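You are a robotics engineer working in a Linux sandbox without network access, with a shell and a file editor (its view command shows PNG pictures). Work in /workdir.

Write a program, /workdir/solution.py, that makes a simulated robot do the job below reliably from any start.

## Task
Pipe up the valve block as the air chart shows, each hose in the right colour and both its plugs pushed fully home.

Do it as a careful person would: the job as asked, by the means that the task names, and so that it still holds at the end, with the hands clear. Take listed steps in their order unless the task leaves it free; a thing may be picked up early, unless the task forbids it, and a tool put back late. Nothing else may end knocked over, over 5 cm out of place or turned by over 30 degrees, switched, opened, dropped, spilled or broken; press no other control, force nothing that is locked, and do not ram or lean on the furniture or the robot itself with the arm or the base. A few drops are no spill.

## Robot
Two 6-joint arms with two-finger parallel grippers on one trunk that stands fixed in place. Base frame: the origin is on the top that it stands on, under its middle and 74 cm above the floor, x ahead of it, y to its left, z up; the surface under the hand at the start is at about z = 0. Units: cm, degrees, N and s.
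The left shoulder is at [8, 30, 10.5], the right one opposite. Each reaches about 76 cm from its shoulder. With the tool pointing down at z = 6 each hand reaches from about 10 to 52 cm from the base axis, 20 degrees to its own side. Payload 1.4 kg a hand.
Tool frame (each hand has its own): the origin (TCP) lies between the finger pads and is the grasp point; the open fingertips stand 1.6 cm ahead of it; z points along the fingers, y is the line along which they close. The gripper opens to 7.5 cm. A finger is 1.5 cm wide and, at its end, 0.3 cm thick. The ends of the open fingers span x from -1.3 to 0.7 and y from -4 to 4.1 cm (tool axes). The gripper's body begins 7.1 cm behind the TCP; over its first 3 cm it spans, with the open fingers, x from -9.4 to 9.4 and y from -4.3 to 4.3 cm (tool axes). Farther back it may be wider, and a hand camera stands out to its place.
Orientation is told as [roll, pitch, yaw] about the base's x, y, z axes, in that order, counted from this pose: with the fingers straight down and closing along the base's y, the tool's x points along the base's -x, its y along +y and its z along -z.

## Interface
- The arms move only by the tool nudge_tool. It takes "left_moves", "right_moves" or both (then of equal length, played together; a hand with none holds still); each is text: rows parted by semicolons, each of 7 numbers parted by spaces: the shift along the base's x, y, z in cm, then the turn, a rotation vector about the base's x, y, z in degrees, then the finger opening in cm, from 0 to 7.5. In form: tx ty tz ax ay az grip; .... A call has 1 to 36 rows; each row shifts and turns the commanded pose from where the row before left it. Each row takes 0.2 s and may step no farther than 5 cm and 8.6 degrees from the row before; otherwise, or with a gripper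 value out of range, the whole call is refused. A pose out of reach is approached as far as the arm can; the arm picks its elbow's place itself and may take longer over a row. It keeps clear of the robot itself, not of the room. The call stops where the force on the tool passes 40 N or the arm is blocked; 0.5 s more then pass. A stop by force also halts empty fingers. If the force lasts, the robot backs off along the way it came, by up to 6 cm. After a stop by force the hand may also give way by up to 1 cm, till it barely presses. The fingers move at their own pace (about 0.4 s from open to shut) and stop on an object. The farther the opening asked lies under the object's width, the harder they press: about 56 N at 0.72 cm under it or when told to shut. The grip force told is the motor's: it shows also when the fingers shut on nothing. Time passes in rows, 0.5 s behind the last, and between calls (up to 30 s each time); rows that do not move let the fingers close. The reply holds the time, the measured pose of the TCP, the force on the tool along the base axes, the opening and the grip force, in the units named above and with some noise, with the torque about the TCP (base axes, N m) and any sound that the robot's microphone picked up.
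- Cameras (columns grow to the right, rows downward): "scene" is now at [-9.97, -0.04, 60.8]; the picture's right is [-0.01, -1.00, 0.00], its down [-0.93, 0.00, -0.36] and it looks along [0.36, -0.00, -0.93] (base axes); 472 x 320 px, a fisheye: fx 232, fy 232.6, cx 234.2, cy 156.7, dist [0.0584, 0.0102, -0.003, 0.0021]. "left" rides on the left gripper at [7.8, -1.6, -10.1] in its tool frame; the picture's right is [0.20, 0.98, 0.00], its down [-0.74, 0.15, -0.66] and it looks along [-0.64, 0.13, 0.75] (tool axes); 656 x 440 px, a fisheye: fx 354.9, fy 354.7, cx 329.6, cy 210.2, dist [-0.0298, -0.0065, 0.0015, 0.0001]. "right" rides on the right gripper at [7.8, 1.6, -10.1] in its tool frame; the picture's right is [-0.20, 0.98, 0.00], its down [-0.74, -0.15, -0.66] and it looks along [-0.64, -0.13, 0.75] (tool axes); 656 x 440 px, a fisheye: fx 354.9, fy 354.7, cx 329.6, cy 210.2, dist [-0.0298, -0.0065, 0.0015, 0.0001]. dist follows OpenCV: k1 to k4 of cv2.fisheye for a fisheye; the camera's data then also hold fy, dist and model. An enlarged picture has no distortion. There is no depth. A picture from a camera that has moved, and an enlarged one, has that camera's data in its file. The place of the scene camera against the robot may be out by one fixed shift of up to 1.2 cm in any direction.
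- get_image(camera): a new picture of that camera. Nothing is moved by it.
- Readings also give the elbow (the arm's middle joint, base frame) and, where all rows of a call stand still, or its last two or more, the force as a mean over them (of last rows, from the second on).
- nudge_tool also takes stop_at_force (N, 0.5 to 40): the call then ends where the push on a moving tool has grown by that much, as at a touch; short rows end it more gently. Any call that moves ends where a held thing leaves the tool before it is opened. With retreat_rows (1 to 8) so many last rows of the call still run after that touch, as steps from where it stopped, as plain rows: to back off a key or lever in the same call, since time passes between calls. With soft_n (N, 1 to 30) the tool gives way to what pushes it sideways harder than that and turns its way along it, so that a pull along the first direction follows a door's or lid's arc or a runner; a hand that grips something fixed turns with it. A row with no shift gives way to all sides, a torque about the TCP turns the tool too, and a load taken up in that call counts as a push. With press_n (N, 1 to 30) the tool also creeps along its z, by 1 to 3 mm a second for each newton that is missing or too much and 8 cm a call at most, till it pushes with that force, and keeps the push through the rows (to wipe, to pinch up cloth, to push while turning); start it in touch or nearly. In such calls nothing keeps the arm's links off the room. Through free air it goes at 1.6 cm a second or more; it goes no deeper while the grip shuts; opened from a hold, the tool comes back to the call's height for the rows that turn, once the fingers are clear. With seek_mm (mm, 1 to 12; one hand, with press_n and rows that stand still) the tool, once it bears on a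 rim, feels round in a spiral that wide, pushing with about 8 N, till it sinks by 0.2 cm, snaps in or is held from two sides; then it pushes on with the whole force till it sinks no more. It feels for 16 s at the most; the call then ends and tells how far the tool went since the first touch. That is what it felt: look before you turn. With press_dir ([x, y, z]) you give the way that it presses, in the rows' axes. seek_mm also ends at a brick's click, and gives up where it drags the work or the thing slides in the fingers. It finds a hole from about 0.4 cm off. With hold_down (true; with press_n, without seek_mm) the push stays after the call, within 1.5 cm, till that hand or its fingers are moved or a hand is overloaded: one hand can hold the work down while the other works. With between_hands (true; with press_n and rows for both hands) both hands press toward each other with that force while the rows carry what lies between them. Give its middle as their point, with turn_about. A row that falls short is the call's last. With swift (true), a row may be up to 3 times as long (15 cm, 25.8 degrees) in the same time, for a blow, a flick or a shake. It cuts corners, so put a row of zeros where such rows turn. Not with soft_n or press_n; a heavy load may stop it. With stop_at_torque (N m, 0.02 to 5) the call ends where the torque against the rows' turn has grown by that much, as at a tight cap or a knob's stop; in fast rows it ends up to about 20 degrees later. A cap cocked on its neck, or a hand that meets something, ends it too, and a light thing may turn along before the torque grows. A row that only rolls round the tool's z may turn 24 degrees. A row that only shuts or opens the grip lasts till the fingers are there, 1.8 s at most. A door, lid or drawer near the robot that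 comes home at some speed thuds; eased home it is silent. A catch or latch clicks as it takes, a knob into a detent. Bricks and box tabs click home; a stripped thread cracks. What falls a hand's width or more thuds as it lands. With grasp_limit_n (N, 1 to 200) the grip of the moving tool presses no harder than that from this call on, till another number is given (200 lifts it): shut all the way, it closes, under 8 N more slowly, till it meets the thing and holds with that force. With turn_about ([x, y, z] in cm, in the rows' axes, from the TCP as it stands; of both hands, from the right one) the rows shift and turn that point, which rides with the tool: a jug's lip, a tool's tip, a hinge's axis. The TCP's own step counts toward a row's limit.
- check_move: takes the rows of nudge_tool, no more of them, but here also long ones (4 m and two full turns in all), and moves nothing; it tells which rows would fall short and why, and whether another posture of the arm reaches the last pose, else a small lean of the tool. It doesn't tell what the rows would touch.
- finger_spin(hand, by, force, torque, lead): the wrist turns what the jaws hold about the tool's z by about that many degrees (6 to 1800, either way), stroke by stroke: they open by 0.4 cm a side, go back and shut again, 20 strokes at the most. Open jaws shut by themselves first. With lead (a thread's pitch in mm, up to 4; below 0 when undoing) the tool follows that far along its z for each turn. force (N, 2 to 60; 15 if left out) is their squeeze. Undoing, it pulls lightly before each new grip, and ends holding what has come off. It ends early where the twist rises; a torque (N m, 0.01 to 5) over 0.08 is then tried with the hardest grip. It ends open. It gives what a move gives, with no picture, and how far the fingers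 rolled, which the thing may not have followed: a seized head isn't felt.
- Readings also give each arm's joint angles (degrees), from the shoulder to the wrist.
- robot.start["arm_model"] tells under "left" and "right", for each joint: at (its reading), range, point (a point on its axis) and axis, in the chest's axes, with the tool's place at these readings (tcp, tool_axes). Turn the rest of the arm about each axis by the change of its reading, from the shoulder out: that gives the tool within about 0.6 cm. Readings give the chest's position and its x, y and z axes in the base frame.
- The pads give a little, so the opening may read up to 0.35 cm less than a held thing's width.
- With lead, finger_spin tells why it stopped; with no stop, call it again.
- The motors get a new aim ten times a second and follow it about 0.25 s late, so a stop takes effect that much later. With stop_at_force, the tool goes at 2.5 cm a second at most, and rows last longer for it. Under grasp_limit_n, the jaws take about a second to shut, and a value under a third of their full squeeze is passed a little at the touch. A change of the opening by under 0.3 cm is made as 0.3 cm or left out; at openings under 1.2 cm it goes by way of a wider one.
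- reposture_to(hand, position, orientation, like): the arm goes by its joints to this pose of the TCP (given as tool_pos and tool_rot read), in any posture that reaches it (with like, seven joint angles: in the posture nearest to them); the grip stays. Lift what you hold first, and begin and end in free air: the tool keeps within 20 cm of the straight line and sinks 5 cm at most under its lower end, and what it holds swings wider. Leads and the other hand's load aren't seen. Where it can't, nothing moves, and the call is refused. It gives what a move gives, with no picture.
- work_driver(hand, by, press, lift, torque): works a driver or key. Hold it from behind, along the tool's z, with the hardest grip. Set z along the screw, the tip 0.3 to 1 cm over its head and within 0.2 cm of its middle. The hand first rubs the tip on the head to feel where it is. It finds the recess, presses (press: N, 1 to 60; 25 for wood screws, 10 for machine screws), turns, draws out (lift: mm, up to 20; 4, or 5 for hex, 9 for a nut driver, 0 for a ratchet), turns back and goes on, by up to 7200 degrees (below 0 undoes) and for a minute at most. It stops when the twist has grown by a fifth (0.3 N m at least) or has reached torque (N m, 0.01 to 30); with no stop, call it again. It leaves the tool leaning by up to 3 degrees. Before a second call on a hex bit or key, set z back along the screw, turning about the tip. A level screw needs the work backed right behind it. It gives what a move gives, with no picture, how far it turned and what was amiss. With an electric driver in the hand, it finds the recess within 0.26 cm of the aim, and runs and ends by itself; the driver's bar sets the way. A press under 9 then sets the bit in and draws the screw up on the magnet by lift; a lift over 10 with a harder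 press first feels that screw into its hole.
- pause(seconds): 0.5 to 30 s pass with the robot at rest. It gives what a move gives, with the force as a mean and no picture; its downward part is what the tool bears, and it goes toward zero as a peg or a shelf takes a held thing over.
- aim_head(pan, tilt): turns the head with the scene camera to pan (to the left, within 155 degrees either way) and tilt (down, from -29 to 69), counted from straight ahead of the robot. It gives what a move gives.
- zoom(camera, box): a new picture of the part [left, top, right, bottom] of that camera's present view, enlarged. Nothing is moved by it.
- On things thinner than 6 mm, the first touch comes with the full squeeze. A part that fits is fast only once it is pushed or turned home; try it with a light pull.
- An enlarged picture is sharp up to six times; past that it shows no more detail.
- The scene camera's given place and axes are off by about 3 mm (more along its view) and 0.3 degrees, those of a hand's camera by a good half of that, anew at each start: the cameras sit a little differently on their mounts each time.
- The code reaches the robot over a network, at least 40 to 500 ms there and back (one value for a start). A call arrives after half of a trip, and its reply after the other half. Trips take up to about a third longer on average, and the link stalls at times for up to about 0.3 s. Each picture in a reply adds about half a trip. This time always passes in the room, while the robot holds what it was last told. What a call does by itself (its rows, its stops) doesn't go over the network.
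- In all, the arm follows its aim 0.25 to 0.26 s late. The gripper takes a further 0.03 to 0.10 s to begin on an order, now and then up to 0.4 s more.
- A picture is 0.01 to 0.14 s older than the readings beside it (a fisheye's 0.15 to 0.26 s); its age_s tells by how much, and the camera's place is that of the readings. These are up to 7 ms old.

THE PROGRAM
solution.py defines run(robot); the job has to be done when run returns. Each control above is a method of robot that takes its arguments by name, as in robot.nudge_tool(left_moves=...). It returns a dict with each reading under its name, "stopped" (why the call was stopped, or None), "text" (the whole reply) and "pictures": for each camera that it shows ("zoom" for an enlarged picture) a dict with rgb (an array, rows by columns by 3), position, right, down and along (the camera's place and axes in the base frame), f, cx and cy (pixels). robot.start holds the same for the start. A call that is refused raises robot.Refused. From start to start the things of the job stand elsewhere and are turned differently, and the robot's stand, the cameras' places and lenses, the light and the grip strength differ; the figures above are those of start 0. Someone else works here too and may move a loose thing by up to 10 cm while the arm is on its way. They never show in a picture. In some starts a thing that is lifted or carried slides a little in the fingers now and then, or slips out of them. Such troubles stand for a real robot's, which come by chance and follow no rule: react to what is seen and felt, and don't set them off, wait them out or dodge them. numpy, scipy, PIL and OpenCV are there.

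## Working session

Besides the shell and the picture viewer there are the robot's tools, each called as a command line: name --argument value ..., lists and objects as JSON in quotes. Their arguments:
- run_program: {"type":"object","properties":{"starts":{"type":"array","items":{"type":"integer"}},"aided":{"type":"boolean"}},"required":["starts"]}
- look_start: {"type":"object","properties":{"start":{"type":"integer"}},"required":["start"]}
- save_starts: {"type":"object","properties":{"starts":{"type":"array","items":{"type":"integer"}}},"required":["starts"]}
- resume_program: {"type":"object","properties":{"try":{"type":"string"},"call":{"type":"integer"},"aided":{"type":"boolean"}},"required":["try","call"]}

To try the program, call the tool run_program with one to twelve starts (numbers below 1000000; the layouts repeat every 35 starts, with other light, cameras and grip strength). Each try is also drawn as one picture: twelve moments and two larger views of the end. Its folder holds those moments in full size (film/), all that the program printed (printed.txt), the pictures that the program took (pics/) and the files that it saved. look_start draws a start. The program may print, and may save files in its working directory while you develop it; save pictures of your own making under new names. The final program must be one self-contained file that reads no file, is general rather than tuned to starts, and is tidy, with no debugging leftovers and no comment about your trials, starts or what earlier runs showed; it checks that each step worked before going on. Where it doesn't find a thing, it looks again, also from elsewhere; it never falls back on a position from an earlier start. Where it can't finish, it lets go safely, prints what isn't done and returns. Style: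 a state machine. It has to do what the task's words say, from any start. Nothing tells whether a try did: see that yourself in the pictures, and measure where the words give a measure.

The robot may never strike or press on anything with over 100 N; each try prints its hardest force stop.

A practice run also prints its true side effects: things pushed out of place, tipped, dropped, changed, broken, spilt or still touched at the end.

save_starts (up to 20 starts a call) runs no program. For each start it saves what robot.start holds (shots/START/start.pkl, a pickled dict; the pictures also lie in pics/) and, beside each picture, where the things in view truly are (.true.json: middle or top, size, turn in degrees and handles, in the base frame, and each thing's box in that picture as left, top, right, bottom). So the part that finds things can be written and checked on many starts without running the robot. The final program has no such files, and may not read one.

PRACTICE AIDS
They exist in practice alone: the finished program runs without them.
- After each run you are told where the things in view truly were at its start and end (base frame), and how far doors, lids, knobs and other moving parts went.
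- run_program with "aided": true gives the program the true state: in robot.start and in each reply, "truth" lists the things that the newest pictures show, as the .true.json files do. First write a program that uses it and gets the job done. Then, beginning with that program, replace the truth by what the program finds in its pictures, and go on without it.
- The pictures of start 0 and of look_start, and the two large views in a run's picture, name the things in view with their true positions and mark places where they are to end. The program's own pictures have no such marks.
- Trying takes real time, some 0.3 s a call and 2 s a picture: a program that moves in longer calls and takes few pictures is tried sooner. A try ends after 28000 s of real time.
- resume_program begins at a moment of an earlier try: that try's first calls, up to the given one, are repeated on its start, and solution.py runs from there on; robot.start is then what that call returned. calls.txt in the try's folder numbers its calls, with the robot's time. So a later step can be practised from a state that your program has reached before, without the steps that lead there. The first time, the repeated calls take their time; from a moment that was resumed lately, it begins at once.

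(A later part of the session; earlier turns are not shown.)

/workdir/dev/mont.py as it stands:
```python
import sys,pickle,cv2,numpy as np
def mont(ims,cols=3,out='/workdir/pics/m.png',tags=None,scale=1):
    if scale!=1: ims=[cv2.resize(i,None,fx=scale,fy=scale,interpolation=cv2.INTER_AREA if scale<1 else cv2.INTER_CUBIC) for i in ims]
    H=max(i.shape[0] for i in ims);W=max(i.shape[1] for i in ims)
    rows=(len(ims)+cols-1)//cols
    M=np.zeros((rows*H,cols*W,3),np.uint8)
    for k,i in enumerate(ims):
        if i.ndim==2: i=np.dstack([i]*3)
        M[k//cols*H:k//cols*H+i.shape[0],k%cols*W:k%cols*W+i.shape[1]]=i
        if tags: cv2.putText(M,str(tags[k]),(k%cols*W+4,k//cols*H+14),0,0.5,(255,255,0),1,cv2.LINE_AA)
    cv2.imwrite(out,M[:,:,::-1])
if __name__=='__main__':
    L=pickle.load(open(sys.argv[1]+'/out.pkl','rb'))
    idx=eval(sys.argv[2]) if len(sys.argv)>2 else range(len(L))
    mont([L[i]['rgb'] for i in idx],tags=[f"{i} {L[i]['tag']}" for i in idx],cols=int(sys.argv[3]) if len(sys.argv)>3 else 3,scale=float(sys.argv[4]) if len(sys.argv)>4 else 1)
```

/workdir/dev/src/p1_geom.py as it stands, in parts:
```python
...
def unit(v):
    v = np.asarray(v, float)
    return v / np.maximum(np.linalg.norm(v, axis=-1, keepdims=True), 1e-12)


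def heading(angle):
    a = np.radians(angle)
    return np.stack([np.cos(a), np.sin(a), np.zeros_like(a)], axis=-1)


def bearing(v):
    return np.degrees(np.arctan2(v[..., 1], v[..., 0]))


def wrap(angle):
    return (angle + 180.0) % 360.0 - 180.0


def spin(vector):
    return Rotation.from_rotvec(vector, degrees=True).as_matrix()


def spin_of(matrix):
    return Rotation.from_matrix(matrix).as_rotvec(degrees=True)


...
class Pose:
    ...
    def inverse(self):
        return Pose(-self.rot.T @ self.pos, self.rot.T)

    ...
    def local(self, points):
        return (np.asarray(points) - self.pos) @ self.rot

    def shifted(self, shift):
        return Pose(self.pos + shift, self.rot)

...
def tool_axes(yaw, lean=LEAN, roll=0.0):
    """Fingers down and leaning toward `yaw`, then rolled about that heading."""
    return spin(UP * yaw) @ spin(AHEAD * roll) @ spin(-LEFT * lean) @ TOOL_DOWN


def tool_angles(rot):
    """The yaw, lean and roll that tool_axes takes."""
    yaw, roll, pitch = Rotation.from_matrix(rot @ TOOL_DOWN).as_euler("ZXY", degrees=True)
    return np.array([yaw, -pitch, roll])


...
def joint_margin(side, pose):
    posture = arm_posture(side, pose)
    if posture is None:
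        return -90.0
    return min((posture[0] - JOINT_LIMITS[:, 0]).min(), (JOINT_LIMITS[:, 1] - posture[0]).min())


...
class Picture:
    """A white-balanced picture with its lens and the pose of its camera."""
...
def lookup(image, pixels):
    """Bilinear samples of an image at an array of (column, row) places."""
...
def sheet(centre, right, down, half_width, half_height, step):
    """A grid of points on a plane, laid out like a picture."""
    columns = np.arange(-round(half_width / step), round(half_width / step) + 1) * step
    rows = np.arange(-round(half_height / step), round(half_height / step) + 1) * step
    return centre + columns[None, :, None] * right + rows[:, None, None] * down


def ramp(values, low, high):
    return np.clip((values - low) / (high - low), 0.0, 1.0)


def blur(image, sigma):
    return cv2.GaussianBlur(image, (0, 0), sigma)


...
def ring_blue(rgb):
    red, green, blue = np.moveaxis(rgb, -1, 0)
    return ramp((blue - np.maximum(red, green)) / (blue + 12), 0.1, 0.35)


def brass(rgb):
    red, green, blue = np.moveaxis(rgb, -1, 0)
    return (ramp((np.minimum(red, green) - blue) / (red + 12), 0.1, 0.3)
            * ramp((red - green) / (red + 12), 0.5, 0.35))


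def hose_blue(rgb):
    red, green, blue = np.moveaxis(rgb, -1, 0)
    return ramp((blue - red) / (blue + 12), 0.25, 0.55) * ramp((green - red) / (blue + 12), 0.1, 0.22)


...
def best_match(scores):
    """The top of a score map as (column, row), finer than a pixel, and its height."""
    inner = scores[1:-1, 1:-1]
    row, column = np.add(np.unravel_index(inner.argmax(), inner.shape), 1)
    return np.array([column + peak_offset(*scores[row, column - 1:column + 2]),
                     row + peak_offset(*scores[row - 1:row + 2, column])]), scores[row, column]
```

```bash
cd /workdir; cat > dev/src/p2_jig.py <<'EOF'

# ---------------------------------------------------------------- the jig

FACE_STEP = 0.04
FACE_SPANS = [(15.0, 27.5), (-10.2, 10.2), (-25.5, -15.5), (-36.0, -31.0)]
CHART_DOWN = -np.array([np.sin(np.radians(CHART_TILT)), 0.0, np.cos(np.radians(CHART_TILT))])


def port_point(port):
    return LEFT * PORT_Y[port]


def mosaic(pictures, points):
    """Colours at points, each from the picture that has it farthest from its edge."""
    colours = np.zeros(points.shape, np.float32)
    best = np.zeros(points.shape[:-1])
    for picture in pictures:
        pixels = picture.pixels(points)
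        depth = np.minimum(pixels, picture.size - 1 - pixels).min(axis=-1)
        better = depth > best
        colours[better], best[better] = lookup(picture.rgb, pixels[better]), depth[better]
    return colours


def find_jig_roughly(pictures):
    """The jig's pose from its row of blue rings on brass nuts, or None."""
    step = 0.15
    points = sheet(np.array([39.0, 0.0, PORT_Z]), LEFT, AHEAD, 62.0, 12.0, step)
    rgb = blur(mosaic(pictures, points), 0.7)
    rings = blur(ring_blue(rgb) * (1 - hose_blue(rgb)), 2.5)
    nuts = np.roll(blur(brass(rgb), 2.5), -round(1.3 / step), axis=0)
    fittings = np.sqrt(np.minimum(rings, 0.4) * np.minimum(nuts, 0.3))
    best = (0.0, None)
    for yaw, scale in itertools.product(np.arange(-12, 12.1, 0.5), (0.98, 1.0, 1.02)):
        offsets = np.rint(PORT_Y[:, None] * heading(yaw + 90.0)[:2] * scale / step).astype(int)
        score = sum(np.roll(fittings, -offset, axis=(0, 1)) for offset in offsets) / len(PORT_Y)
        if score.max() > best[0]:
            best = (score.max(), Pose(points.reshape(-1, 3)[score.argmax()], spin(UP * yaw)))
    return best[1] if best[0] > 0.1 else None


def bore_scores(rgb, step):
    """How much each place of a square-on picture looks like the mouth of a free fitting."""
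    radius = np.linalg.norm(sheet(np.zeros(3), AHEAD, LEFT, 0.64, 0.64, step), axis=-1)
    mask = (radius < 0.64).astype(np.float32)
    ring = ramp(radius, BORE_R - 0.04, BORE_R + 0.04).astype(np.float32)
    blueness = blur(rgb[..., 2] - 0.5 * (rgb[..., 0] + rgb[..., 1]), 0.8)
    scores = cv2.matchTemplate(blueness, ring, cv2.TM_CCOEFF_NORMED, mask=mask)
    blue_share = cv2.matchTemplate(ring_blue(blur(rgb, 0.8)), ring * mask, cv2.TM_CCORR)
    return np.nan_to_num(scores, posinf=0, neginf=0) * ramp(blue_share / (ring * mask).sum(), 0.1, 0.4)


def find_bore(picture, camera, port, reach):
    """Where a fitting's mouth shows on its own plane for a camera pose in the jig's frame."""
    points = sheet(port_point(port), -LEFT, -UP, reach + 0.64, reach + 0.64, FACE_STEP)
    scores = bore_scores(picture.colours(points, camera), FACE_STEP)
    place, score = best_match(scores)
    shift = (place - (np.array(scores.shape[::-1]) - 1) / 2) * FACE_STEP
    return port_point(port) - shift[0] * LEFT - shift[1] * UP, score


def refine_jig(pictures, jig):
    """The jig's pose in the head camera's frame from the mouths of all fittings, or None."""
    for reach in (0.9, 0.3):
        seen = []
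        for port in range(len(PORT_Y)):
            place = jig.place(port_point(port))
            picture = min(pictures, key=lambda p: np.abs(p.pixels(place) - p.size / 2).max())
            point, score = find_bore(picture, jig.inverse() @ picture.pose, port, reach)
            if score > 0.45:
                seen.append((port, picture, picture.pixels(jig.place(point))))
        if len(seen) < 7:
            return None

        def pose(v):
            return Pose(v[:3], spin(UP * v[3]))

        def misfit(v):
            return np.concatenate([picture.pixels(pose(v).place(port_point(port))) - pixel
                                   for port, picture, pixel in seen])

        fit = least_squares(misfit, np.append(jig.pos, bearing(jig.rot[:, 0])), loss="soft_l1")
        jig = pose(fit.x)
    return jig if np.median(np.abs(fit.fun)) < 1.0 else None

EOF
cat > dev/src/p4_rig.py <<'EOF'

# ---------------------------------------------------------------- the robot

class Snag(Exception):
    """A step did not work out; the job backs off and plans again."""


class Rig:
    """The robot's controls in terms of poses."""

    def __init__(self, robot):
        self.robot = robot
        self.reading = robot.start
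        self.grip = {side: 7.5 for side in SIDES}
        self.lens = {name: Picture(data) for name, data in robot.start["pictures"].items()}
        self.mount = {side: self.pose(side).inverse() @ self.lens[side].pose for side in SIDES}
        self.head_shift = np.zeros(3)

    def pose(self, side):
        turn = Rotation.from_euler("xyz", self.reading[side + "_tool_rot"], degrees=True)
        return Pose(np.array(self.reading[side + "_tool_pos"], float), turn.as_matrix() @ TOOL_DOWN)

    def width(self, side):
        return self.reading[side + "_grip_width"]

    def aim_head(self, pan, tilt):
        self.reading = self.robot.aim_head(pan=pan, tilt=tilt)
        self.robot.pause(seconds=0.5)
        self.lens["scene"] = Picture(self.robot.get_image(camera="scene")["pictures"]["scene"])

    def hand_picture(self, side, around=None):
        """A picture from a hand camera, enlarged on points in the tool's frame if given."""
        if around is None:
            picture = Picture(self.robot.get_image(camera=side)["pictures"][side])
            self.lens[side] = picture
            return picture
        return self.zoom(side, self.lens[side].pixels(around, self.mount[side]))

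    def head_picture(self, around):
        picture = self.zoom("scene", self.lens["scene"].pixels(around - self.head_shift))
        picture.pose = picture.pose.shifted(self.head_shift)
        return picture

    def zoom(self, camera, pixels):
        lens = self.lens[camera]
        pixels = pixels.reshape(-1, 2)
        low = np.clip(pixels.min(axis=0), 0, lens.size - 20)
        high = np.clip(pixels.max(axis=0), low + 16, lens.size - 1)
        reply = self.robot.zoom(camera=camera, box=[int(v) for v in (*low, *high)])
        return Picture(reply["pictures"]["zoom"], lens.gains)

    def steps(self, side, path, stride):
        """Rows of shift and turn that lead from where the hand is through a list of poses."""
        rows, last = [], self.pose(side)
        for pose in path:
            shift, turn = pose.pos - last.pos, spin_of(pose.rot @ last.rot.T)
            count = int(np.ceil(max(np.linalg.norm(shift) / stride, np.linalg.norm(turn) / 8.0, 0.5)))
            rows += [np.concatenate([shift, turn]) / count] * count
            last = pose
        return rows

    def play(self, rows, **options):
        """Plays rows for one or both hands; returns why the robot stopped, if it did."""
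        length = max(len(r) for r in rows.values())
        for first in range(0, length, 36):
            for side, moves in rows.items():
                moves = (moves + [np.zeros(6)] * length)[first:min(first + 36, length)]
                options[side + "_moves"] = "; ".join(
                    " ".join(f"{v:.3f}" for v in (*move, self.grip[side])) for move in moves)
            self.reading = self.robot.nudge_tool(**options)
            if self.reading["stopped"]:
                return self.reading["stopped"]
        return None

    def follow(self, paths, stride=4.0, rest=1, **options):
        """Leads hands through lists of poses; raises Snag if the move is cut short."""
        rows = {side: self.steps(side, path, stride) + [np.zeros(6)] * rest for side, path in paths.items()}
        stopped = self.play(rows, **options)
        if stopped:
            raise Snag(stopped)

    def set_grip(self, side, opening):
        self.grip[side] = opening
        self.play({side: [np.zeros(6)] * 2})


def swing(side, start, goal):
    """Poses from start to goal that circle the arm's base and keep the wrist within its range."""
    def polar(pose):
        arm = pose.pos - ARM_BASE[side]
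        yaw, lean, roll = tool_angles(pose.rot)
        return np.array([np.hypot(*arm[:2]), bearing(arm), arm[2], wrap(yaw - bearing(arm)), lean, roll])

    first, last = polar(start), polar(goal)
    change = last - first
    count = int(np.ceil(max(abs(change[1]) / 6.0, abs(change[1] + change[3]) / 7.0, abs(change[0]) / 3.0, 1)))
    path = []
    for share in np.linspace(0, 1, count + 1)[1:]:
        radius, azimuth, height, twist, lean, roll = first + share * change
        path.append(Pose(ARM_BASE[side] + radius * heading(azimuth) + height * UP,
                         tool_axes(azimuth + twist, lean, roll)))
    return path


def polar_pose(side, radius, outward):
    azimuth = SIDES[side] * outward
    return Pose(ARM_BASE[side] + radius * heading(azimuth) + TRAVEL_Z * UP, tool_axes(azimuth))


def raised(pose):
    """The pose at travelling height, leaning enough for the wrist to allow it."""
    yaw, lean, roll = tool_angles(pose.rot)
    return Pose(np.append(pose.pos[:2], max(TRAVEL_Z, pose.pos[2])), tool_axes(yaw, max(lean, 12.0), roll))


def way_to_park(side, start):
    top = raised(start)
    ready, beside, parked = (polar_pose(side, *place) for place in ((27.0, 0.0), (30.0, 100.0), (39.0, 135.0)))
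    if SIDES[side] * bearing(top.pos - ARM_BASE[side]) < 0:
        return [top] + swing(side, top, ready) + swing(side, ready, beside) + swing(side, beside, parked)
    return [top] + swing(side, top, beside) + swing(side, beside, parked)

EOF
cat > dev/rec.py <<'EOF'

import pickle as _pk, time as _time
class Rec:
    """Development wrapper: keeps pictures, readings and notes."""
    def __init__(s,robot):
        s.r=robot; s.start=robot.start; s.Refused=robot.Refused; s.last=robot.start; s.pics=[]; s.n=0; s.tag=''
        s.f=open('log.txt','w'); s.truth=None
    def __getattr__(s,name):
        def call(**k):
            r=getattr(s.r,name)(**k); s.n+=1
            if 'left_tool_pos' in r: s.last=r
            if r.get('truth'): s.truth=r['truth']
            for c,p in r.get('pictures',{}).items():
                p=dict(p); p.update(tag=s.tag,cam=k.get('camera'),truth=r.get('truth'),call=s.n,read={a:b for a,b in s.last.items() if a not in('pictures','truth','arm_model','text')})
                s.pics.append(p)
            if name=='nudge_tool':
                for h in('left','right'):
                    if h+'_moves' in k:
                        extra=[l for l in r['text'].split('\n') if not l.startswith(('left_','right_','chest','head','time_s','left joints','right joints'))]
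                        s.log('   .',h,'n',k[h+'_moves'].count(';')+1,r[h+'_tool_pos'],r[h+'_tool_rot'],'F',r.get(h+'_mean force',r[h+'_contact_force']),'w',r[h+'_grip_width'],{a:b for a,b in k.items() if 'moves' not in a} or '',extra or '')
            return r
        return call
    def log(s,*a):
        with np.printoptions(precision=2,suppress=True,linewidth=200):
            print('[%d %.0fs p%d]'%(s.n,s.last['time_s'],len(s.pics)-1),*[('%.2f'%v if isinstance(v,(float,np.floating)) else v) for v in a],file=s.f,flush=True)
    def save(s,**extra):
        for p in s.pics: p['rgb']=np.asarray(p['rgb'])
        _pk.dump(s.pics,open('out.pkl','wb'))
        if extra: _pk.dump(extra,open('extra.pkl','wb'))
EOF
cat > dev/lib.py <<'EOF'
import glob,pickle,sys,time
sys.path.insert(0,'/workdir/dev')
from mont import mont
def note(*a): pass
for _f in sorted(glob.glob('/workdir/dev/src/p*.py')): exec(compile(open(_f).read(),_f,'exec'))
np.set_printoptions(precision=2,suppress=True,linewidth=170)
def load(r): return pickle.load(open(glob.glob('/workdir/runs/'+r)[0]+'/out.pkl','rb'))
def u8(i,g=1.): return (255*np.clip(i/255,0,1)**g).astype(np.uint8)
EOF
cat > dev/t1.py <<'EOF'
from lib import *
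for s in (2,3,4):
    L=load(f'007_start{s}'); g=Picture(L[0]).gains; P=[Picture(p,g) for p in L]
    t=time.time(); j=find_jig_roughly(P[1:4]); print(s,g,j.pos,bearing(j.rot[:,0]),time.time()-t)
    j=refine_jig(P[4:8]+P[3:4],j); print(j.pos,bearing(j.rot[:,0]))
EOF
python3 dev/t1.py
```

```text
2 [0.94 0.97 1.1 ] [37.35  0.    4.7 ] -0.5 0.12672162055969238
[37.28  0.    4.79] -0.42008354269130754
3 [0.94 0.97 1.11] [38.1 -0.3  4.7] 0.5 0.11040353775024414
[37.69 -0.37  5.2 ] 0.28892896683568237
4 [1.01 0.96 1.03] [37.95 -0.75  4.7 ] 0.0 0.1076960563659668
[37.88 -0.67  4.76] 0.024324456831056905
```

```bash
cd /workdir; cat > dev/e6.py <<'EOF'
def true_plugs(truth):
    out=[]
    ends=[np.array(c) for t in truth if 'air hose' in t['name'] for c in t['corners']]
    for t in truth:
        if 'plug' in t['name']:
            c=np.array(t['centre']); e=min(ends,key=lambda e:abs(np.linalg.norm(e-c)-2.2))
            out.append((t['name'].split()[0],c,unit(c-e)))
    return out
def run(robot):
    R=Rec(robot)
    try: go(R)
    finally: R.save()
def go(R):
    rig=Rig(R)
    rig.follow({s:way_to_park(s,rig.pose(s)) for s in SIDES})
    R.tag='full'; rig.aim_head(0,52)
    R.tag='table'
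    tiles=[rig.head_picture(np.array([[a,b,0] for a in(5,44) for b in ys])) for ys in((20,62),(-22,22),(-58,-20))]
    truth=true_plugs(R.truth)
    jig=find_jig_roughly(tiles)
    R.tag='block'
    blocks=[rig.head_picture(jig.place([[0,y+b,z] for b in(-11.5,11.5) for z in(-2,5)])) for y in(21,0,-26)]
    jig=refine_jig(blocks,jig)
    R.tag='chart'; rig.head_picture(jig.place([CHART_FOOT+LEFT*b-CHART_DOWN*c for b in(-24,24) for c in(-2,31)]))
    R.log(jig.pos,bearing(jig.rot[:,0]))
    jig=jig.shifted(UP*(PORT_Z-jig.pos[2]))
    for side,ports in(('left',(0,2,4)),('right',(9,7,5))):
        rig.grip[side]=1.4
        rig.follow({side:swing(side,rig.pose(side),polar_pose(side,30,100))+swing(side,polar_pose(side,30,100),polar_pose(side,24,0))})
        for k in ports:
            R.tag='port %d'%k
            rig.follow({side:[Pose(jig.place(port_point(k)+[-6.5,0,1.3]),tool_axes(0))]})
            rig.hand_picture(side)
        rig.grip[side]=3.0
        n=0
        for col,c,d in truth:
            P=Pose(c-0.7*d+UP*4.6,tool_axes(bearing(d)))
            if c[0]<31 and joint_margin(side,P)>8 and np.linalg.norm((c-ARM_BASE[side])[:2])>19 and n<3 and np.linalg.norm((P.place([9,0,-11])-ARM_BASE[side])[:2])>13:
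                n+=1; R.tag='hover %s'%col
                top=raised(rig.pose(side))
                rig.follow({side:[top]+swing(side,top,raised(P))+[P]})
                rig.hand_picture(side,P.local(c+np.array([[a,b,0] for a in(-3.5,3.5) for b in(-3.5,3.5)])))
                R.pics[-1]['plug']=(col,c,d)
        rig.follow({side:way_to_park(side,rig.pose(side))})
EOF
cat dev/src/p*.py dev/rec.py dev/e6.py > solution.py
```

```text
(no output)
```

run_program --starts '[0,1,2,3,5,6,7,8,9,10,12,14]' --aided true

```text
start 0: the program ran to its end; ended at 89 s after 39 calls; force stops 0; side effects: none; picture: runs/009_start0/film.png
truly, at the start (base frame, cm): blue air hose middle [31.1, 28.4, 0.3]; blue hose plug middle [31.7, 47.4, 0.7], turned 177.0 degrees; blue hose plug middle [30.4, 9.3, 0.7], turned -2.0 degrees; blue air hose middle [17.5, 23.7, 0.3]; blue hose plug middle [23.6, 41.8, 0.7], turned 160.0 degrees; blue hose plug middle [11.3, 5.7, 0.7], turned -18.0 degrees; orange air hose middle [27.7, -7.7, 0.4]; orange hose plug middle [24.5, 11.0, 1.1], turned -179.0 degrees; orange hose plug middle [32.1, -26.3, 0.6], turned 13.0 degrees; orange air hose middle [19.4, -8.3, 0.4]; orange hose plug middle [15.9, 10.4, 0.6], turned -173.0 degrees; orange hose plug middle [24.5, -26.7, 0.6], turned 15.0 degrees; white air hose middle [23.0, 4.7, 0.5]; white hose plug middle [27.7, 28.8, 0.7], turned 169.0 degrees; white hose plug middle [15.2, -18.3, 0.7], turned -61.0 degrees; blue stock tote middle [32.0, -55.0, 3.8], turned -90.0 degrees
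truly, at the end (base frame, cm): blue air hose middle [31.1, 28.4, 0.3]; blue hose plug middle [31.7, 47.4, 0.7], turned 177.0 degrees; blue hose plug middle [30.4, 9.3, 0.7], turned -2.0 degrees; blue air hose middle [17.5, 23.7, 0.3]; blue hose plug middle [23.6, 41.8, 0.7], turned 160.0 degrees; blue hose plug middle [11.3, 5.7, 0.7], turned -18.0 degrees; orange air hose middle [27.7, -7.7, 0.4]; orange hose plug middle [24.5, 11.0, 1.1], turned -179.0 degrees; orange hose plug middle [32.1, -26.3, 0.6], turned 13.0 degrees; orange air hose middle [19.4, -8.3, 0.4]; orange hose plug middle [15.9, 10.4, 0.6], turned -173.0 degrees; orange hose plug middle [24.5, -26.7, 0.6], turned 15.0 degrees; white air hose middle [23.0, 4.7, 0.5]; white hose plug middle [27.7, 28.8, 0.7], turned 169.0 degrees; white hose plug middle [15.2, -18.3, 0.7], turned -61.0 degrees

start 1: the program ran to its end; ended at 86 s after 37 calls; force stops 0; side effects: none; picture: runs/009_start1/film.png
truly, at the start (base frame, cm): blue air hose middle [25.9, 22.4, 0.3]; blue hose plug middle [20.5, 40.6, 0.7], turned -165.0 degrees; blue hose plug middle [31.4, 4.1, 0.7], turned 17.0 degrees; blue air hose middle [15.1, 14.4, 0.3]; blue hose plug middle [18.4, 33.2, 0.7], turned 171.0 degrees; blue hose plug middle [11.6, -4.3, 0.7], turned 169.0 degrees; orange air hose middle [25.5, -16.0, 0.3]; orange hose plug middle [22.4, 2.8, 0.7], turned -174.0 degrees; orange hose plug middle [29.1, -34.7, 0.7], turned 10.0 degrees; orange air hose middle [19.6, -24.1, 0.4]; orange hose plug middle [26.4, -6.3, 0.7], turned -119.0 degrees; white air hose middle [16.5, -5.4, 0.6]; white hose plug middle [8.8, 17.6, 0.7], turned 26.0 degrees; white hose plug middle [21.6, -29.4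, 0.7], turned -156.0 degrees; blue stock tote middle [32.0, 60.0, 3.8], turned -90.0 degrees; blue stock tote middle [62.0, 60.0, 3.8], turned -90.0 degrees
truly, at the end (base frame, cm): blue air hose middle [25.9, 22.4, 0.3]; blue hose plug middle [20.5, 40.6, 0.7], turned -165.0 degrees; blue hose plug middle [31.4, 4.1, 0.7], turned 17.0 degrees; blue air hose middle [15.1, 14.4, 0.3]; blue hose plug middle [18.4, 33.2, 0.7], turned 171.0 degrees; blue hose plug middle [11.6, -4.3, 0.7], turned 169.0 degrees; orange air hose middle [25.5, -16.0, 0.3]; orange hose plug middle [22.4, 2.8, 0.7], turned -174.0 degrees; orange hose plug middle [29.1, -34.7, 0.7], turned 10.0 degrees; orange air hose middle [19.6, -24.1, 0.4]; orange hose plug middle [26.4, -6.3, 0.7], turned -119.0 degrees; orange hose plug middle [14.2, -42.3, 0.7], turned -13.0 degrees; white air hose middle [16.5, -5.4, 0.6]; white hose plug middle [8.8, 17.6, 0.7], turned 26.0 degrees; white hose plug middle [21.6, -29.4, 0.7], turned -156.0 degrees

start 2: the program ran to its end; ended at 88 s after 38 calls; force stops 0; side effects: none; picture: runs/009_start2/film.png
truly, at the start (base frame, cm): blue air hose middle [31.1, 22.2, 0.3]; blue hose plug middle [31.9, 41.2, 0.7], turned 176.0 degrees; blue hose plug middle [30.3, 3.1, 0.7], turned -2.0 degrees; blue air hose middle [26.0, 26.5, 0.3]; blue hose plug middle [28.1, 45.5, 0.7], turned 172.0 degrees; blue hose plug middle [24.0, 7.6, 0.7], turned -6.0 degrees; orange air hose middle [31.7, -26.8, 0.3]; orange hose plug middle [31.7, -7.7, 0.7], turned 179.0 degrees; orange hose plug middle [31.8, -45.8, 0.7], turned 1.0 degrees; orange air hose middle [21.2, -24.3, 0.3]; orange hose plug middle [18.4, -5.5, 0.7],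 turned -173.0 degrees; orange hose plug middle [24.0, -43.2, 0.7], turned 9.0 degrees; white air hose middle [16.6, 6.5, 0.3]; white hose plug middle [14.7, 31.0, 0.7], turned 5.0 degrees; white hose plug middle [18.6, -18.0, 0.7], turned 5.0 degrees; blue stock tote middle [32.0, 60.0, 3.8], turned -90.0 degrees
truly, at the end (base frame, cm): blue air hose middle [31.1, 22.2, 0.3]; blue hose plug middle [31.9, 41.2, 0.7], turned 176.0 degrees; blue hose plug middle [30.3, 3.1, 0.7], turned -2.0 degrees; blue air hose middle [26.0, 26.5, 0.3]; blue hose plug middle [28.1, 45.5, 0.7], turned 172.0 degrees; blue hose plug middle [24.0, 7.6, 0.7], turned -6.0 degrees; orange air hose middle [31.7, -26.8, 0.3]; orange hose plug middle [31.7, -7.7, 0.7], turned 179.0 degrees; orange hose plug middle [31.8, -45.8, 0.7], turned 1.0 degrees; orange air hose middle [21.2, -24.3, 0.3]; orange hose plug middle [18.4, -5.5, 0.7], turned -173.0 degrees; orange hose plug middle [24.0, -43.2, 0.7], turned 9.0 degrees; white air hose middle [16.6, 6.5, 0.3]; white hose plug middle [14.7, 31.0, 0.7], turned 5.0 degrees; white hose plug middle [18.6, -18.0, 0.7], turned 5.0 degrees

start 3: the program ran to its end; ended at 86 s after 39 calls; force stops 0; side effects: none; picture: runs/009_start3/film.png
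truly, at the start (base frame, cm): blue air hose middle [21.4, 12.1, 0.7]; blue hose plug middle [23.1, 30.3, 0.6], turned 7.0 degrees; blue hose plug middle [11.3, -3.0, 0.7], turned 133.0 degrees; blue air hose middle [31.4, 26.6, 0.3]; blue hose plug middle [29.7, 45.6, 0.7], turned -176.0 degrees; blue hose plug middle [33.1, 7.6, 0.7], turned 6.0 degrees; orange air hose middle [33.7, -27.9, 0.3]; orange hose plug middle [32.0, -8.9, 0.7], turned -176.0 degrees; orange hose plug middle [35.5, -46.8, 0.7], turned 6.0 degrees; orange air hose middle [14.4, -13.1, 0.4]; orange hose plug middle [11.0, 5.5, 0.7], turned 18.0 degrees; white air hose middle [17.8, 9.9, 0.3]; white hose plug middle [16.6, -14.6, 0.7], turned -9.0 degrees; blue stock tote middle [32.0, 60.0, 3.8], turned -90.0 degrees; blue stock tote middle [62.0, 60.0, 3.8], turned -90.0 degrees; blue stock tote middle [32.0, -60.0, 3.8], turned -90.0 degrees
truly, at the end (base frame, cm): blue air hose middle [21.4, 12.1, 0.7]; blue hose plug middle [23.1, 30.3, 0.6], turned 7.0 degrees; blue hose plug middle [11.3, -3.0, 0.7], turned 133.0 degrees; blue air hose middle [31.4, 26.6, 0.3]; blue hose plug middle [29.7, 45.6, 0.7], turned -176.0 degrees; blue hose plug middle [33.1, 7.6, 0.7], turned 6.0 degrees; orange air hose middle [33.7, -27.9, 0.3]; orange hose plug middle [32.0, -8.9, 0.7], turned -176.0 degrees; orange hose plug middle [35.5, -46.8, 0.7], turned 6.0 degrees; orange air hose middle [14.4, -13.1, 0.4]; orange hose plug middle [11.0, 5.5, 0.7], turned 18.0 degrees; orange hose plug middle [14.2, -32.0, 0.6], turned 175.0 degrees; white air hose middle [17.8, 9.9, 0.3]; white hose plug middle [19.2, 34.2, 0.7], turned -10.0 degrees; white hose plug middle [16.6, -14.6, 0.7], turned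 -9.0 degrees

start 5: the program ran to its end; ended at 81 s after 37 calls; force stops 0; side effects: none; picture: runs/009_start5/film.png
truly, at the start (base frame, cm): blue air hose middle [32.4, 25.5, 0.3]; blue hose plug middle [33.3, 44.5, 0.7], turned 176.0 degrees; blue hose plug middle [31.5, 6.5, 0.7], turned -2.0 degrees; blue air hose middle [18.8, 13.0, 0.6]; blue hose plug middle [24.8, 31.0, 0.6], turned -17.0 degrees; blue hose plug middle [10.1, -3.8, 0.7], turned 159.0 degrees; orange air hose middle [27.6, -16.9, 0.6]; orange hose plug middle [18.8, -0.3, 0.6], turned 36.0 degrees; orange hose plug middle [31.8, -35.2, 0.6], turned -172.0 degrees; orange air hose middle [14.7, -12.9, 0.4]; orange hose plug middle [13.9, 6.1, 0.6], turned 2.0 degrees; white air hose middle [25.1, -6.1, 0.3]; white hose plug middle [28.5, 18.2, 0.7], turned -7.0 degrees; white hose plug middle [21.7, -30.5, 0.7], turned -8.0 degrees; blue stock tote middle [32.0, 60.0, 3.8], turned -90.0 degrees; blue stock tote middle [62.0, 60.0, 3.8], turned -90.0 degrees
truly, at the end (base frame, cm): blue air hose middle [32.4, 25.5, 0.3]; blue hose plug middle [33.3, 44.5, 0.7], turned 176.0 degrees; blue hose plug middle [31.5, 6.5, 0.7], turned -2.0 degrees; blue air hose middle [18.8, 13.0, 0.6]; blue hose plug middle [24.8, 31.0, 0.6], turned -17.0 degrees; blue hose plug middle [10.1, -3.8, 0.7], turned 159.0 degrees; orange air hose middle [27.6, -16.9, 0.6]; orange hose plug middle [18.8, -0.3, 0.6], turned 36.0 degrees; orange hose plug middle [31.8, -35.2, 0.6], turned -172.0 degrees; orange air hose middle [14.7, -12.9, 0.4]; orange hose plug middle [13.9, 6.1, 0.6], turned 2.0 degrees; orange hose plug middle [15.0, -32.0, 0.6], turned -179.0 degrees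; white air hose middle [25.1, -6.1, 0.3]; white hose plug middle [28.5, 18.2, 0.7], turned -7.0 degrees; white hose plug middle [21.7, -30.5, 0.7], turned -8.0 degrees

start 6: the program ran to its end; ended at 76 s after 36 calls; force stops 0; side effects: none; picture: runs/009_start6/film.png
truly, at the start (base frame, cm): blue air hose middle [33.0, 21.5, 0.3]; blue hose plug middle [34.3, 40.5, 0.7], turned 1.0 degrees; blue hose plug middle [31.2, 2.6, 0.7], turned 156.0 degrees; blue air hose middle [31.4, 28.5, 0.6]; blue hose plug middle [28.7, 47.4, 0.6], turned -175.0 degrees; blue hose plug middle [35.7, 10.0, 0.7], turned 10.0 degrees; orange air hose middle [21.7, -11.9, 0.3]; orange hose plug middle [22.0, 7.1, 0.7], turned 178.0 degrees; orange hose plug middle [21.4, -30.9, 0.7], turned 0.0 degrees; orange air hose middle [30.1, -24.9, 0.3]; orange hose plug middle [32.7, -6.0, 0.7], turned 171.0 degrees; orange hose plug middle [27.7, -43.8, 0.7], turned -7.0 degrees; white air hose middle [18.1, -6.2, 0.3]; white hose plug middle [19.7, 18.2, 0.7], turned -3.0 degrees; white hose plug middle [16.7, -30.8, 0.7], turned -3.0 degrees; blue stock tote middle [32.0, 60.0, 3.8], turned -90.0 degrees
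truly, at the end (base frame, cm): blue air hose middle [33.0, 21.5, 0.3]; blue hose plug middle [34.3, 40.5, 0.7], turned 1.0 degrees; blue hose plug middle [31.2, 2.6, 0.7], turned 156.0 degrees; blue air hose middle [31.4, 28.5, 0.6]; blue hose plug middle [28.7, 47.4, 0.6], turned -175.0 degrees; blue hose plug middle [35.7, 10.0, 0.7], turned 10.0 degrees; orange air hose middle [21.7, -11.9, 0.3]; orange hose plug middle [22.0, 7.1, 0.7], turned 178.0 degrees; orange hose plug middle [21.4, -30.9, 0.7], turned 0.0 degrees; orange air hose middle [30.1, -24.9, 0.3]; orange hose plug middle [32.7, -6.0, 0.7], turned 171.0 degrees; orange hose plug middle [27.7, -43.8, 0.7], turned -7.0 degrees; white air hose middle [18.1, -6.2, 0.3]; white hose plug middle [19.7, 18.2, 0.7], turned -3.0 degrees; white hose plug middle [16.7, -30.8, 0.7], turned -3.0 degrees

start 7: the program ran to its end; ended at 91 s after 38 calls; force stops 0; side effects: none; picture: runs/009_start7/film.png
truly, at the start (base frame, cm): blue air hose middle [32.1, 29.1, 0.3]; blue hose plug middle [34.3, 48.0, 0.7], turned 172.0 degrees; blue hose plug middle [29.9, 10.2, 0.7], turned -6.0 degrees; blue air hose middle [17.9, 26.5, 0.5]; blue hose plug middle [18.4, 45.6, 0.6], turned 180.0 degrees; blue hose plug middle [18.0, 7.5, 0.7], turned -7.0 degrees; orange air hose middle [25.2, -8.2, 0.3]; orange hose plug middle [22.4, 10.6, 0.7], turned -173.0 degrees; orange hose plug middle [28.1, -27.0, 0.7], turned 9.0 degrees; orange air hose middle [33.5, -12.9, 0.3]; orange hose plug middle [33.4, 6.2, 0.7], turned 179.0 degrees; orange hose plug middle [33.6, -31.9, 0.7], turned 1.0 degrees; white air hose middle [17.0, 4.7, 0.3]; white hose plug middle [21.7, 28.8, 0.7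], turned -10.0 degrees; white hose plug middle [12.3, -19.4, 0.7], turned -11.0 degrees; blue stock tote middle [32.0, -55.0, 3.8], turned -90.0 degrees
truly, at the end (base frame, cm): blue air hose middle [32.1, 29.1, 0.3]; blue hose plug middle [34.3, 48.0, 0.7], turned 172.0 degrees; blue hose plug middle [29.9, 10.2, 0.7], turned -6.0 degrees; blue air hose middle [17.9, 26.5, 0.5]; blue hose plug middle [18.4, 45.6, 0.6], turned 180.0 degrees; blue hose plug middle [18.0, 7.5, 0.7], turned -7.0 degrees; orange air hose middle [25.2, -8.2, 0.3]; orange hose plug middle [22.4, 10.6, 0.7], turned -173.0 degrees; orange hose plug middle [28.1, -27.0, 0.7], turned 9.0 degrees; orange air hose middle [33.5, -12.9, 0.3]; orange hose plug middle [33.4, 6.2, 0.7], turned 179.0 degrees; orange hose plug middle [33.6, -31.9, 0.7], turned 1.0 degrees; white air hose middle [17.0, 4.7, 0.3]; white hose plug middle [21.7, 28.8, 0.7], turned -10.0 degrees; white hose plug middle [12.3, -19.4, 0.7], turned -11.0 degrees

start 8: the program ran to its end; ended at 73 s after 39 calls; force stops 0; side effects: none; picture: runs/009_start8/film.png
truly, at the start (base frame, cm): blue air hose middle [30.9, 28.2, 0.3]; blue hose plug middle [27.8, 47.0, 0.7], turned -172.0 degrees; blue hose plug middle [34.1, 9.4, 0.7], turned 10.0 degrees; blue air hose middle [15.6, 27.5, 0.5]; blue hose plug middle [13.8, 46.5, 0.6], turned -174.0 degrees; blue hose plug middle [18.1, 8.6, 0.7], turned 0.0 degrees; orange air hose middle [27.6, -1.2, 0.3]; orange hose plug middle [24.6, 17.6, 0.7], turned -172.0 degrees; orange hose plug middle [30.6, -20.0, 0.7], turned 10.0 degrees; orange air hose middle [13.9, 5.2, 0.3]; orange hose plug middle [15.1, 24.3, 0.7], turned -1.0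 degrees; orange hose plug middle [12.8, -13.8, 0.7], turned 0.0 degrees; white air hose middle [17.4, 19.7, 0.3]; white hose plug middle [20.7, 44.1, 0.7], turned -7.0 degrees; white hose plug middle [14.2, -4.6, 0.7], turned -7.0 degrees; blue stock tote middle [32.0, -45.0, 3.8], turned -90.0 degrees
truly, at the end (base frame, cm): blue air hose middle [30.9, 28.2, 0.3]; blue hose plug middle [27.8, 47.0, 0.7], turned -172.0 degrees; blue hose plug middle [34.1, 9.4, 0.7], turned 10.0 degrees; blue air hose middle [15.6, 27.5, 0.5]; blue hose plug middle [13.8, 46.5, 0.6], turned -174.0 degrees; blue hose plug middle [18.1, 8.6, 0.7], turned 0.0 degrees; orange air hose middle [27.6, -1.2, 0.3]; orange hose plug middle [24.6, 17.6, 0.7], turned -172.0 degrees; orange hose plug middle [30.6, -20.0, 0.7], turned 10.0 degrees; orange air hose middle [13.9, 5.2, 0.3]; orange hose plug middle [15.1, 24.3, 0.7], turned -1.0 degrees; orange hose plug middle [12.8, -13.8, 0.7], turned 0.0 degrees; white air hose middle [17.4, 19.7, 0.3]; white hose plug middle [20.7, 44.1, 0.7], turned -7.0 degrees; white hose plug middle [14.2, -4.6, 0.7], turned -7.0 degrees

start 9: the program ran to its end; ended at 77 s after 37 calls; force stops 0; side effects: none; picture: runs/009_start9/film.png
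truly, at the start (base frame, cm): blue air hose middle [33.5, 22.2, 0.4]; blue hose plug middle [32.6, 41.2, 0.6], turned -177.0 degrees; blue hose plug middle [34.8, 3.2, 0.7], turned 4.0 degrees; blue air hose middle [20.7, 30.9, 0.3]; blue hose plug middle [25.7, 49.2, 0.7], turned -19.0 degrees; blue hose plug middle [16.8, 12.3, 0.7], turned 165.0 degrees; orange air hose middle [32.0, -20.9, 0.4]; orange hose plug middle [30.5, -1.9, 1.2], turned 173.0 degrees; orange hose plug middle [34.6, -39.7, 0.6], turned 7.0 degrees; orange air hose middle [28.5, -10.4, 0.5]; orange hose plug middle [33.2, 7.9, 0.9], turned -26.0 degrees; orange hose plug middle [26.9, -29.3, 0.6], turned 178.0 degrees; white air hose middle [28.1, 10.5, 0.3]; white hose plug middle [23.3, 34.6, 0.7], turned 10.0 degrees; white hose plug middle [33.2, -13.5, 0.7], turned 10.0 degrees; blue stock tote middle [32.0, -55.0, 3.8], turned -90.0 degrees
truly, at the end (base frame, cm): blue air hose middle [33.5, 22.2, 0.4]; blue hose plug middle [32.6, 41.2, 0.6], turned -177.0 degrees; blue hose plug middle [34.8, 3.2, 0.7], turned 4.0 degrees; blue air hose middle [20.7, 30.9, 0.3]; blue hose plug middle [25.7, 49.2, 0.7], turned -19.0 degrees; blue hose plug middle [16.8, 12.3, 0.7], turned 165.0 degrees; orange air hose middle [32.0, -20.9, 0.4]; orange hose plug middle [30.5, -1.9, 1.2], turned 173.0 degrees; orange hose plug middle [34.6, -39.7, 0.6], turned 7.0 degrees; orange air hose middle [28.5, -10.4, 0.5]; orange hose plug middle [33.2, 7.9, 0.9], turned -26.0 degrees; orange hose plug middle [26.9, -29.3, 0.6], turned 178.0 degrees; white air hose middle [28.1, 10.5, 0.3]; white hose plug middle [23.3, 34.6, 0.7], turned 10.0 degrees; white hose plug middle [33.2, -13.5, 0.7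], turned 10.0 degrees; blue stock tote middle [32.0, -55.0, 3.8], turned -90.0 degrees

start 10: the program ran to its end; ended at 84 s after 39 calls; force stops 0; side effects: none; picture: runs/009_start10/film.png
truly, at the start (base frame, cm): blue air hose middle [32.2, 39.0, 0.3]; blue hose plug middle [31.5, 58.0, 0.7], turned -179.0 degrees; blue hose plug middle [33.0, 20.0, 0.7], turned 3.0 degrees; blue air hose middle [21.0, 35.7, 0.3]; blue hose plug middle [18.4, 54.5, 0.7], turned -173.0 degrees; blue hose plug middle [23.8, 16.8, 0.7], turned 9.0 degrees; orange air hose middle [30.4, -16.6, 0.3]; orange hose plug middle [31.8, 2.4, 0.7], turned 174.0 degrees; orange hose plug middle [29.0, -35.6, 0.7], turned -4.0 degrees; orange air hose middle [25.6, -13.7, 0.3]; orange hose plug middle [27.7, 5.3, 0.7], turned 173.0 degrees; orange hose plug middle [23.6, -32.6, 0.7], turned -6.0 degrees; white air hose middle [18.0, 9.1, 0.3]; white hose plug middle [18.4, -15.5, 0.7], turned 1.0 degrees; blue stock tote middle [32.0, -50.0, 3.8], turned -90.0 degrees; blue stock tote middle [62.0, -50.0, 3.8], turned -90.0 degrees
truly, at the end (base frame, cm): blue air hose middle [32.2, 39.0, 0.3]; blue hose plug middle [31.5, 58.0, 0.7], turned -179.0 degrees; blue hose plug middle [33.0, 20.0, 0.7], turned 3.0 degrees; blue air hose middle [21.0, 35.7, 0.3]; blue hose plug middle [18.4, 54.5, 0.7], turned -173.0 degrees; blue hose plug middle [23.8, 16.8, 0.7], turned 9.0 degrees; orange air hose middle [30.4, -16.6, 0.3]; orange hose plug middle [31.8, 2.4, 0.7], turned 174.0 degrees; orange hose plug middle [29.0, -35.6, 0.7], turned -4.0 degrees; orange air hose middle [25.6, -13.7, 0.3]; orange hose plug middle [27.7, 5.3, 0.7], turned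 173.0 degrees; orange hose plug middle [23.6, -32.6, 0.7], turned -6.0 degrees; white air hose middle [18.0, 9.1, 0.3]; white hose plug middle [17.7, 33.6, 0.7], turned 1.0 degrees; white hose plug middle [18.4, -15.5, 0.7], turned 1.0 degrees

start 12: the program ran to its end; ended at 86 s after 38 calls; force stops 0; side effects: none; picture: runs/009_start12/film.png
truly, at the start (base frame, cm): blue air hose middle [34.8, 24.3, 0.3]; blue hose plug middle [36.3, 43.3, 0.7], turned 175.0 degrees; blue hose plug middle [33.5, 5.3, 0.7], turned -4.0 degrees; blue air hose middle [25.3, 27.1, 0.3]; blue hose plug middle [24.1, 46.1, 0.7], turned -178.0 degrees; blue hose plug middle [26.6, 8.1, 0.7], turned 4.0 degrees; orange air hose middle [32.3, -22.5, 0.3]; orange hose plug middle [30.5, -3.6, 0.7], turned -176.0 degrees; orange hose plug middle [34.2, -41.5, 0.7], turned 6.0 degrees; orange air hose middle [23.3, -25.7, 0.3]; orange hose plug middle [26.5, -6.9, 0.7], turned 169.0 degrees; orange hose plug middle [20.1, -44.5, 0.7], turned -9.0 degrees; white air hose middle [17.7, -3.3, 0.3]; white hose plug middle [15.2, 21.2, 0.7], turned 7.0 degrees; white hose plug middle [20.3, -27.7, 0.7], turned 6.0 degrees; blue stock tote middle [32.0, 60.0, 3.8], turned -90.0 degrees
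truly, at the end (base frame, cm): blue air hose middle [34.8, 24.3, 0.3]; blue hose plug middle [36.3, 43.3, 0.7], turned 175.0 degrees; blue hose plug middle [33.5, 5.3, 0.7], turned -4.0 degrees; blue air hose middle [25.3, 27.1, 0.3]; blue hose plug middle [24.1, 46.1, 0.7], turned -178.0 degrees; blue hose plug middle [26.6, 8.1, 0.7], turned 4.0 degrees; orange air hose middle [32.3, -22.5, 0.3]; orange hose plug middle [30.5, -3.6, 0.7], turned -176.0 degrees; orange hose plug middle [34.2, -41.5, 0.7], turned 6.0 degrees; orange air hose middle [23.3, -25.7, 0.3]; orange hose plug middle [26.5, -6.9, 0.7], turned 169.0 degrees; orange hose plug middle [20.1, -44.5, 0.7], turned -9.0 degrees; white air hose middle [17.7, -3.3, 0.3]; white hose plug middle [15.2, 21.2, 0.7], turned 7.0 degrees; white hose plug middle [20.3, -27.7, 0.7], turned 6.0 degrees

start 14: the program ran to its end; ended at 94 s after 40 calls; force stops 0; side effects: none; picture: runs/009_start14/film.png
truly, at the start (base frame, cm): blue air hose middle [19.2, 22.2, 1.1]; blue hose plug middle [23.3, 40.8, 0.6], turned 168.0 degrees; blue hose plug middle [15.2, 3.6, 0.7], turned -12.0 degrees; blue air hose middle [20.2, 29.0, 0.5]; blue hose plug middle [14.2, 47.1, 0.6], turned -161.0 degrees; blue hose plug middle [27.4, 11.4, 0.7], turned 18.0 degrees; orange air hose middle [21.9, -7.6, 0.4]; orange hose plug middle [16.2, 10.5, 0.6], turned 22.0 degrees; orange hose plug middle [24.6, -26.4, 0.6], turned -176.0 degrees; orange air hose middle [29.0, -16.2, 0.3]; orange hose plug middle [28.5, 2.9, 0.7], turned 172.0 degrees; orange hose plug middle [29.4, -35.2, 0.7], turned 1.0 degrees; white air hose middle [24.3, 14.3, 0.4]; white hose plug middle [27.4, 38.6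, 0.7], turned -7.0 degrees; white hose plug middle [21.2, -10.1, 0.7], turned -131.0 degrees; blue stock tote middle [32.0, -50.0, 3.8], turned -90.0 degrees
truly, at the end (base frame, cm): blue air hose middle [19.2, 22.2, 1.1]; blue hose plug middle [23.3, 40.8, 0.6], turned 168.0 degrees; blue hose plug middle [15.2, 3.6, 0.7], turned -12.0 degrees; blue air hose middle [20.2, 29.0, 0.5]; blue hose plug middle [14.2, 47.1, 0.6], turned -161.0 degrees; blue hose plug middle [27.4, 11.4, 0.7], turned 18.0 degrees; orange air hose middle [21.9, -7.6, 0.4]; orange hose plug middle [16.2, 10.5, 0.6], turned 22.0 degrees; orange hose plug middle [24.6, -26.4, 0.6], turned -176.0 degrees; orange air hose middle [29.0, -16.2, 0.3]; orange hose plug middle [28.5, 2.9, 0.7], turned 172.0 degrees; orange hose plug middle [29.4, -35.2, 0.7], turned 1.0 degrees; white air hose middle [24.3, 14.3, 0.4]; white hose plug middle [27.4, 38.6, 0.7], turned -7.0 degrees; white hose plug middle [21.2, -10.1, 0.7], turned -131.0 degrees
```

```bash
cd /workdir; for d in runs/009*; do echo $d $(grep -v '  \.' $d/log.txt); done
```

```text
runs/009_start0 [11 10s p7] [36.7 5.39 4.53] 0.10
runs/009_start1 [11 10s p7] [38.38 0.14 4.17] 0.01
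runs/009_start10 [11 10s p7] [37.62 11.24 5.06] -0.12
runs/009_start12 [11 10s p7] [38.5 1.2 5.07] 0.16
runs/009_start14 [11 10s p7] [37. 9.52 4.18] -0.27
runs/009_start2 [11 9s p7] [37.27 0. 4.82] -0.46
runs/009_start3 [11 9s p7] [37.66 -0.37 5.25] 0.23
runs/009_start5 [11 10s p7] [38.43 -0.64 5.18] -0.23
runs/009_start6 [11 9s p7] [37.03 0.28 5.88] 0.13
runs/009_start7 [11 10s p7] [37.73 5.66 4.51] -0.10
runs/009_start8 [11 10s p7] [37.13 14.71 4.44] 0.06
runs/009_start9 [11 10s p7] [37.68 4.77 4.68] 0.06
```

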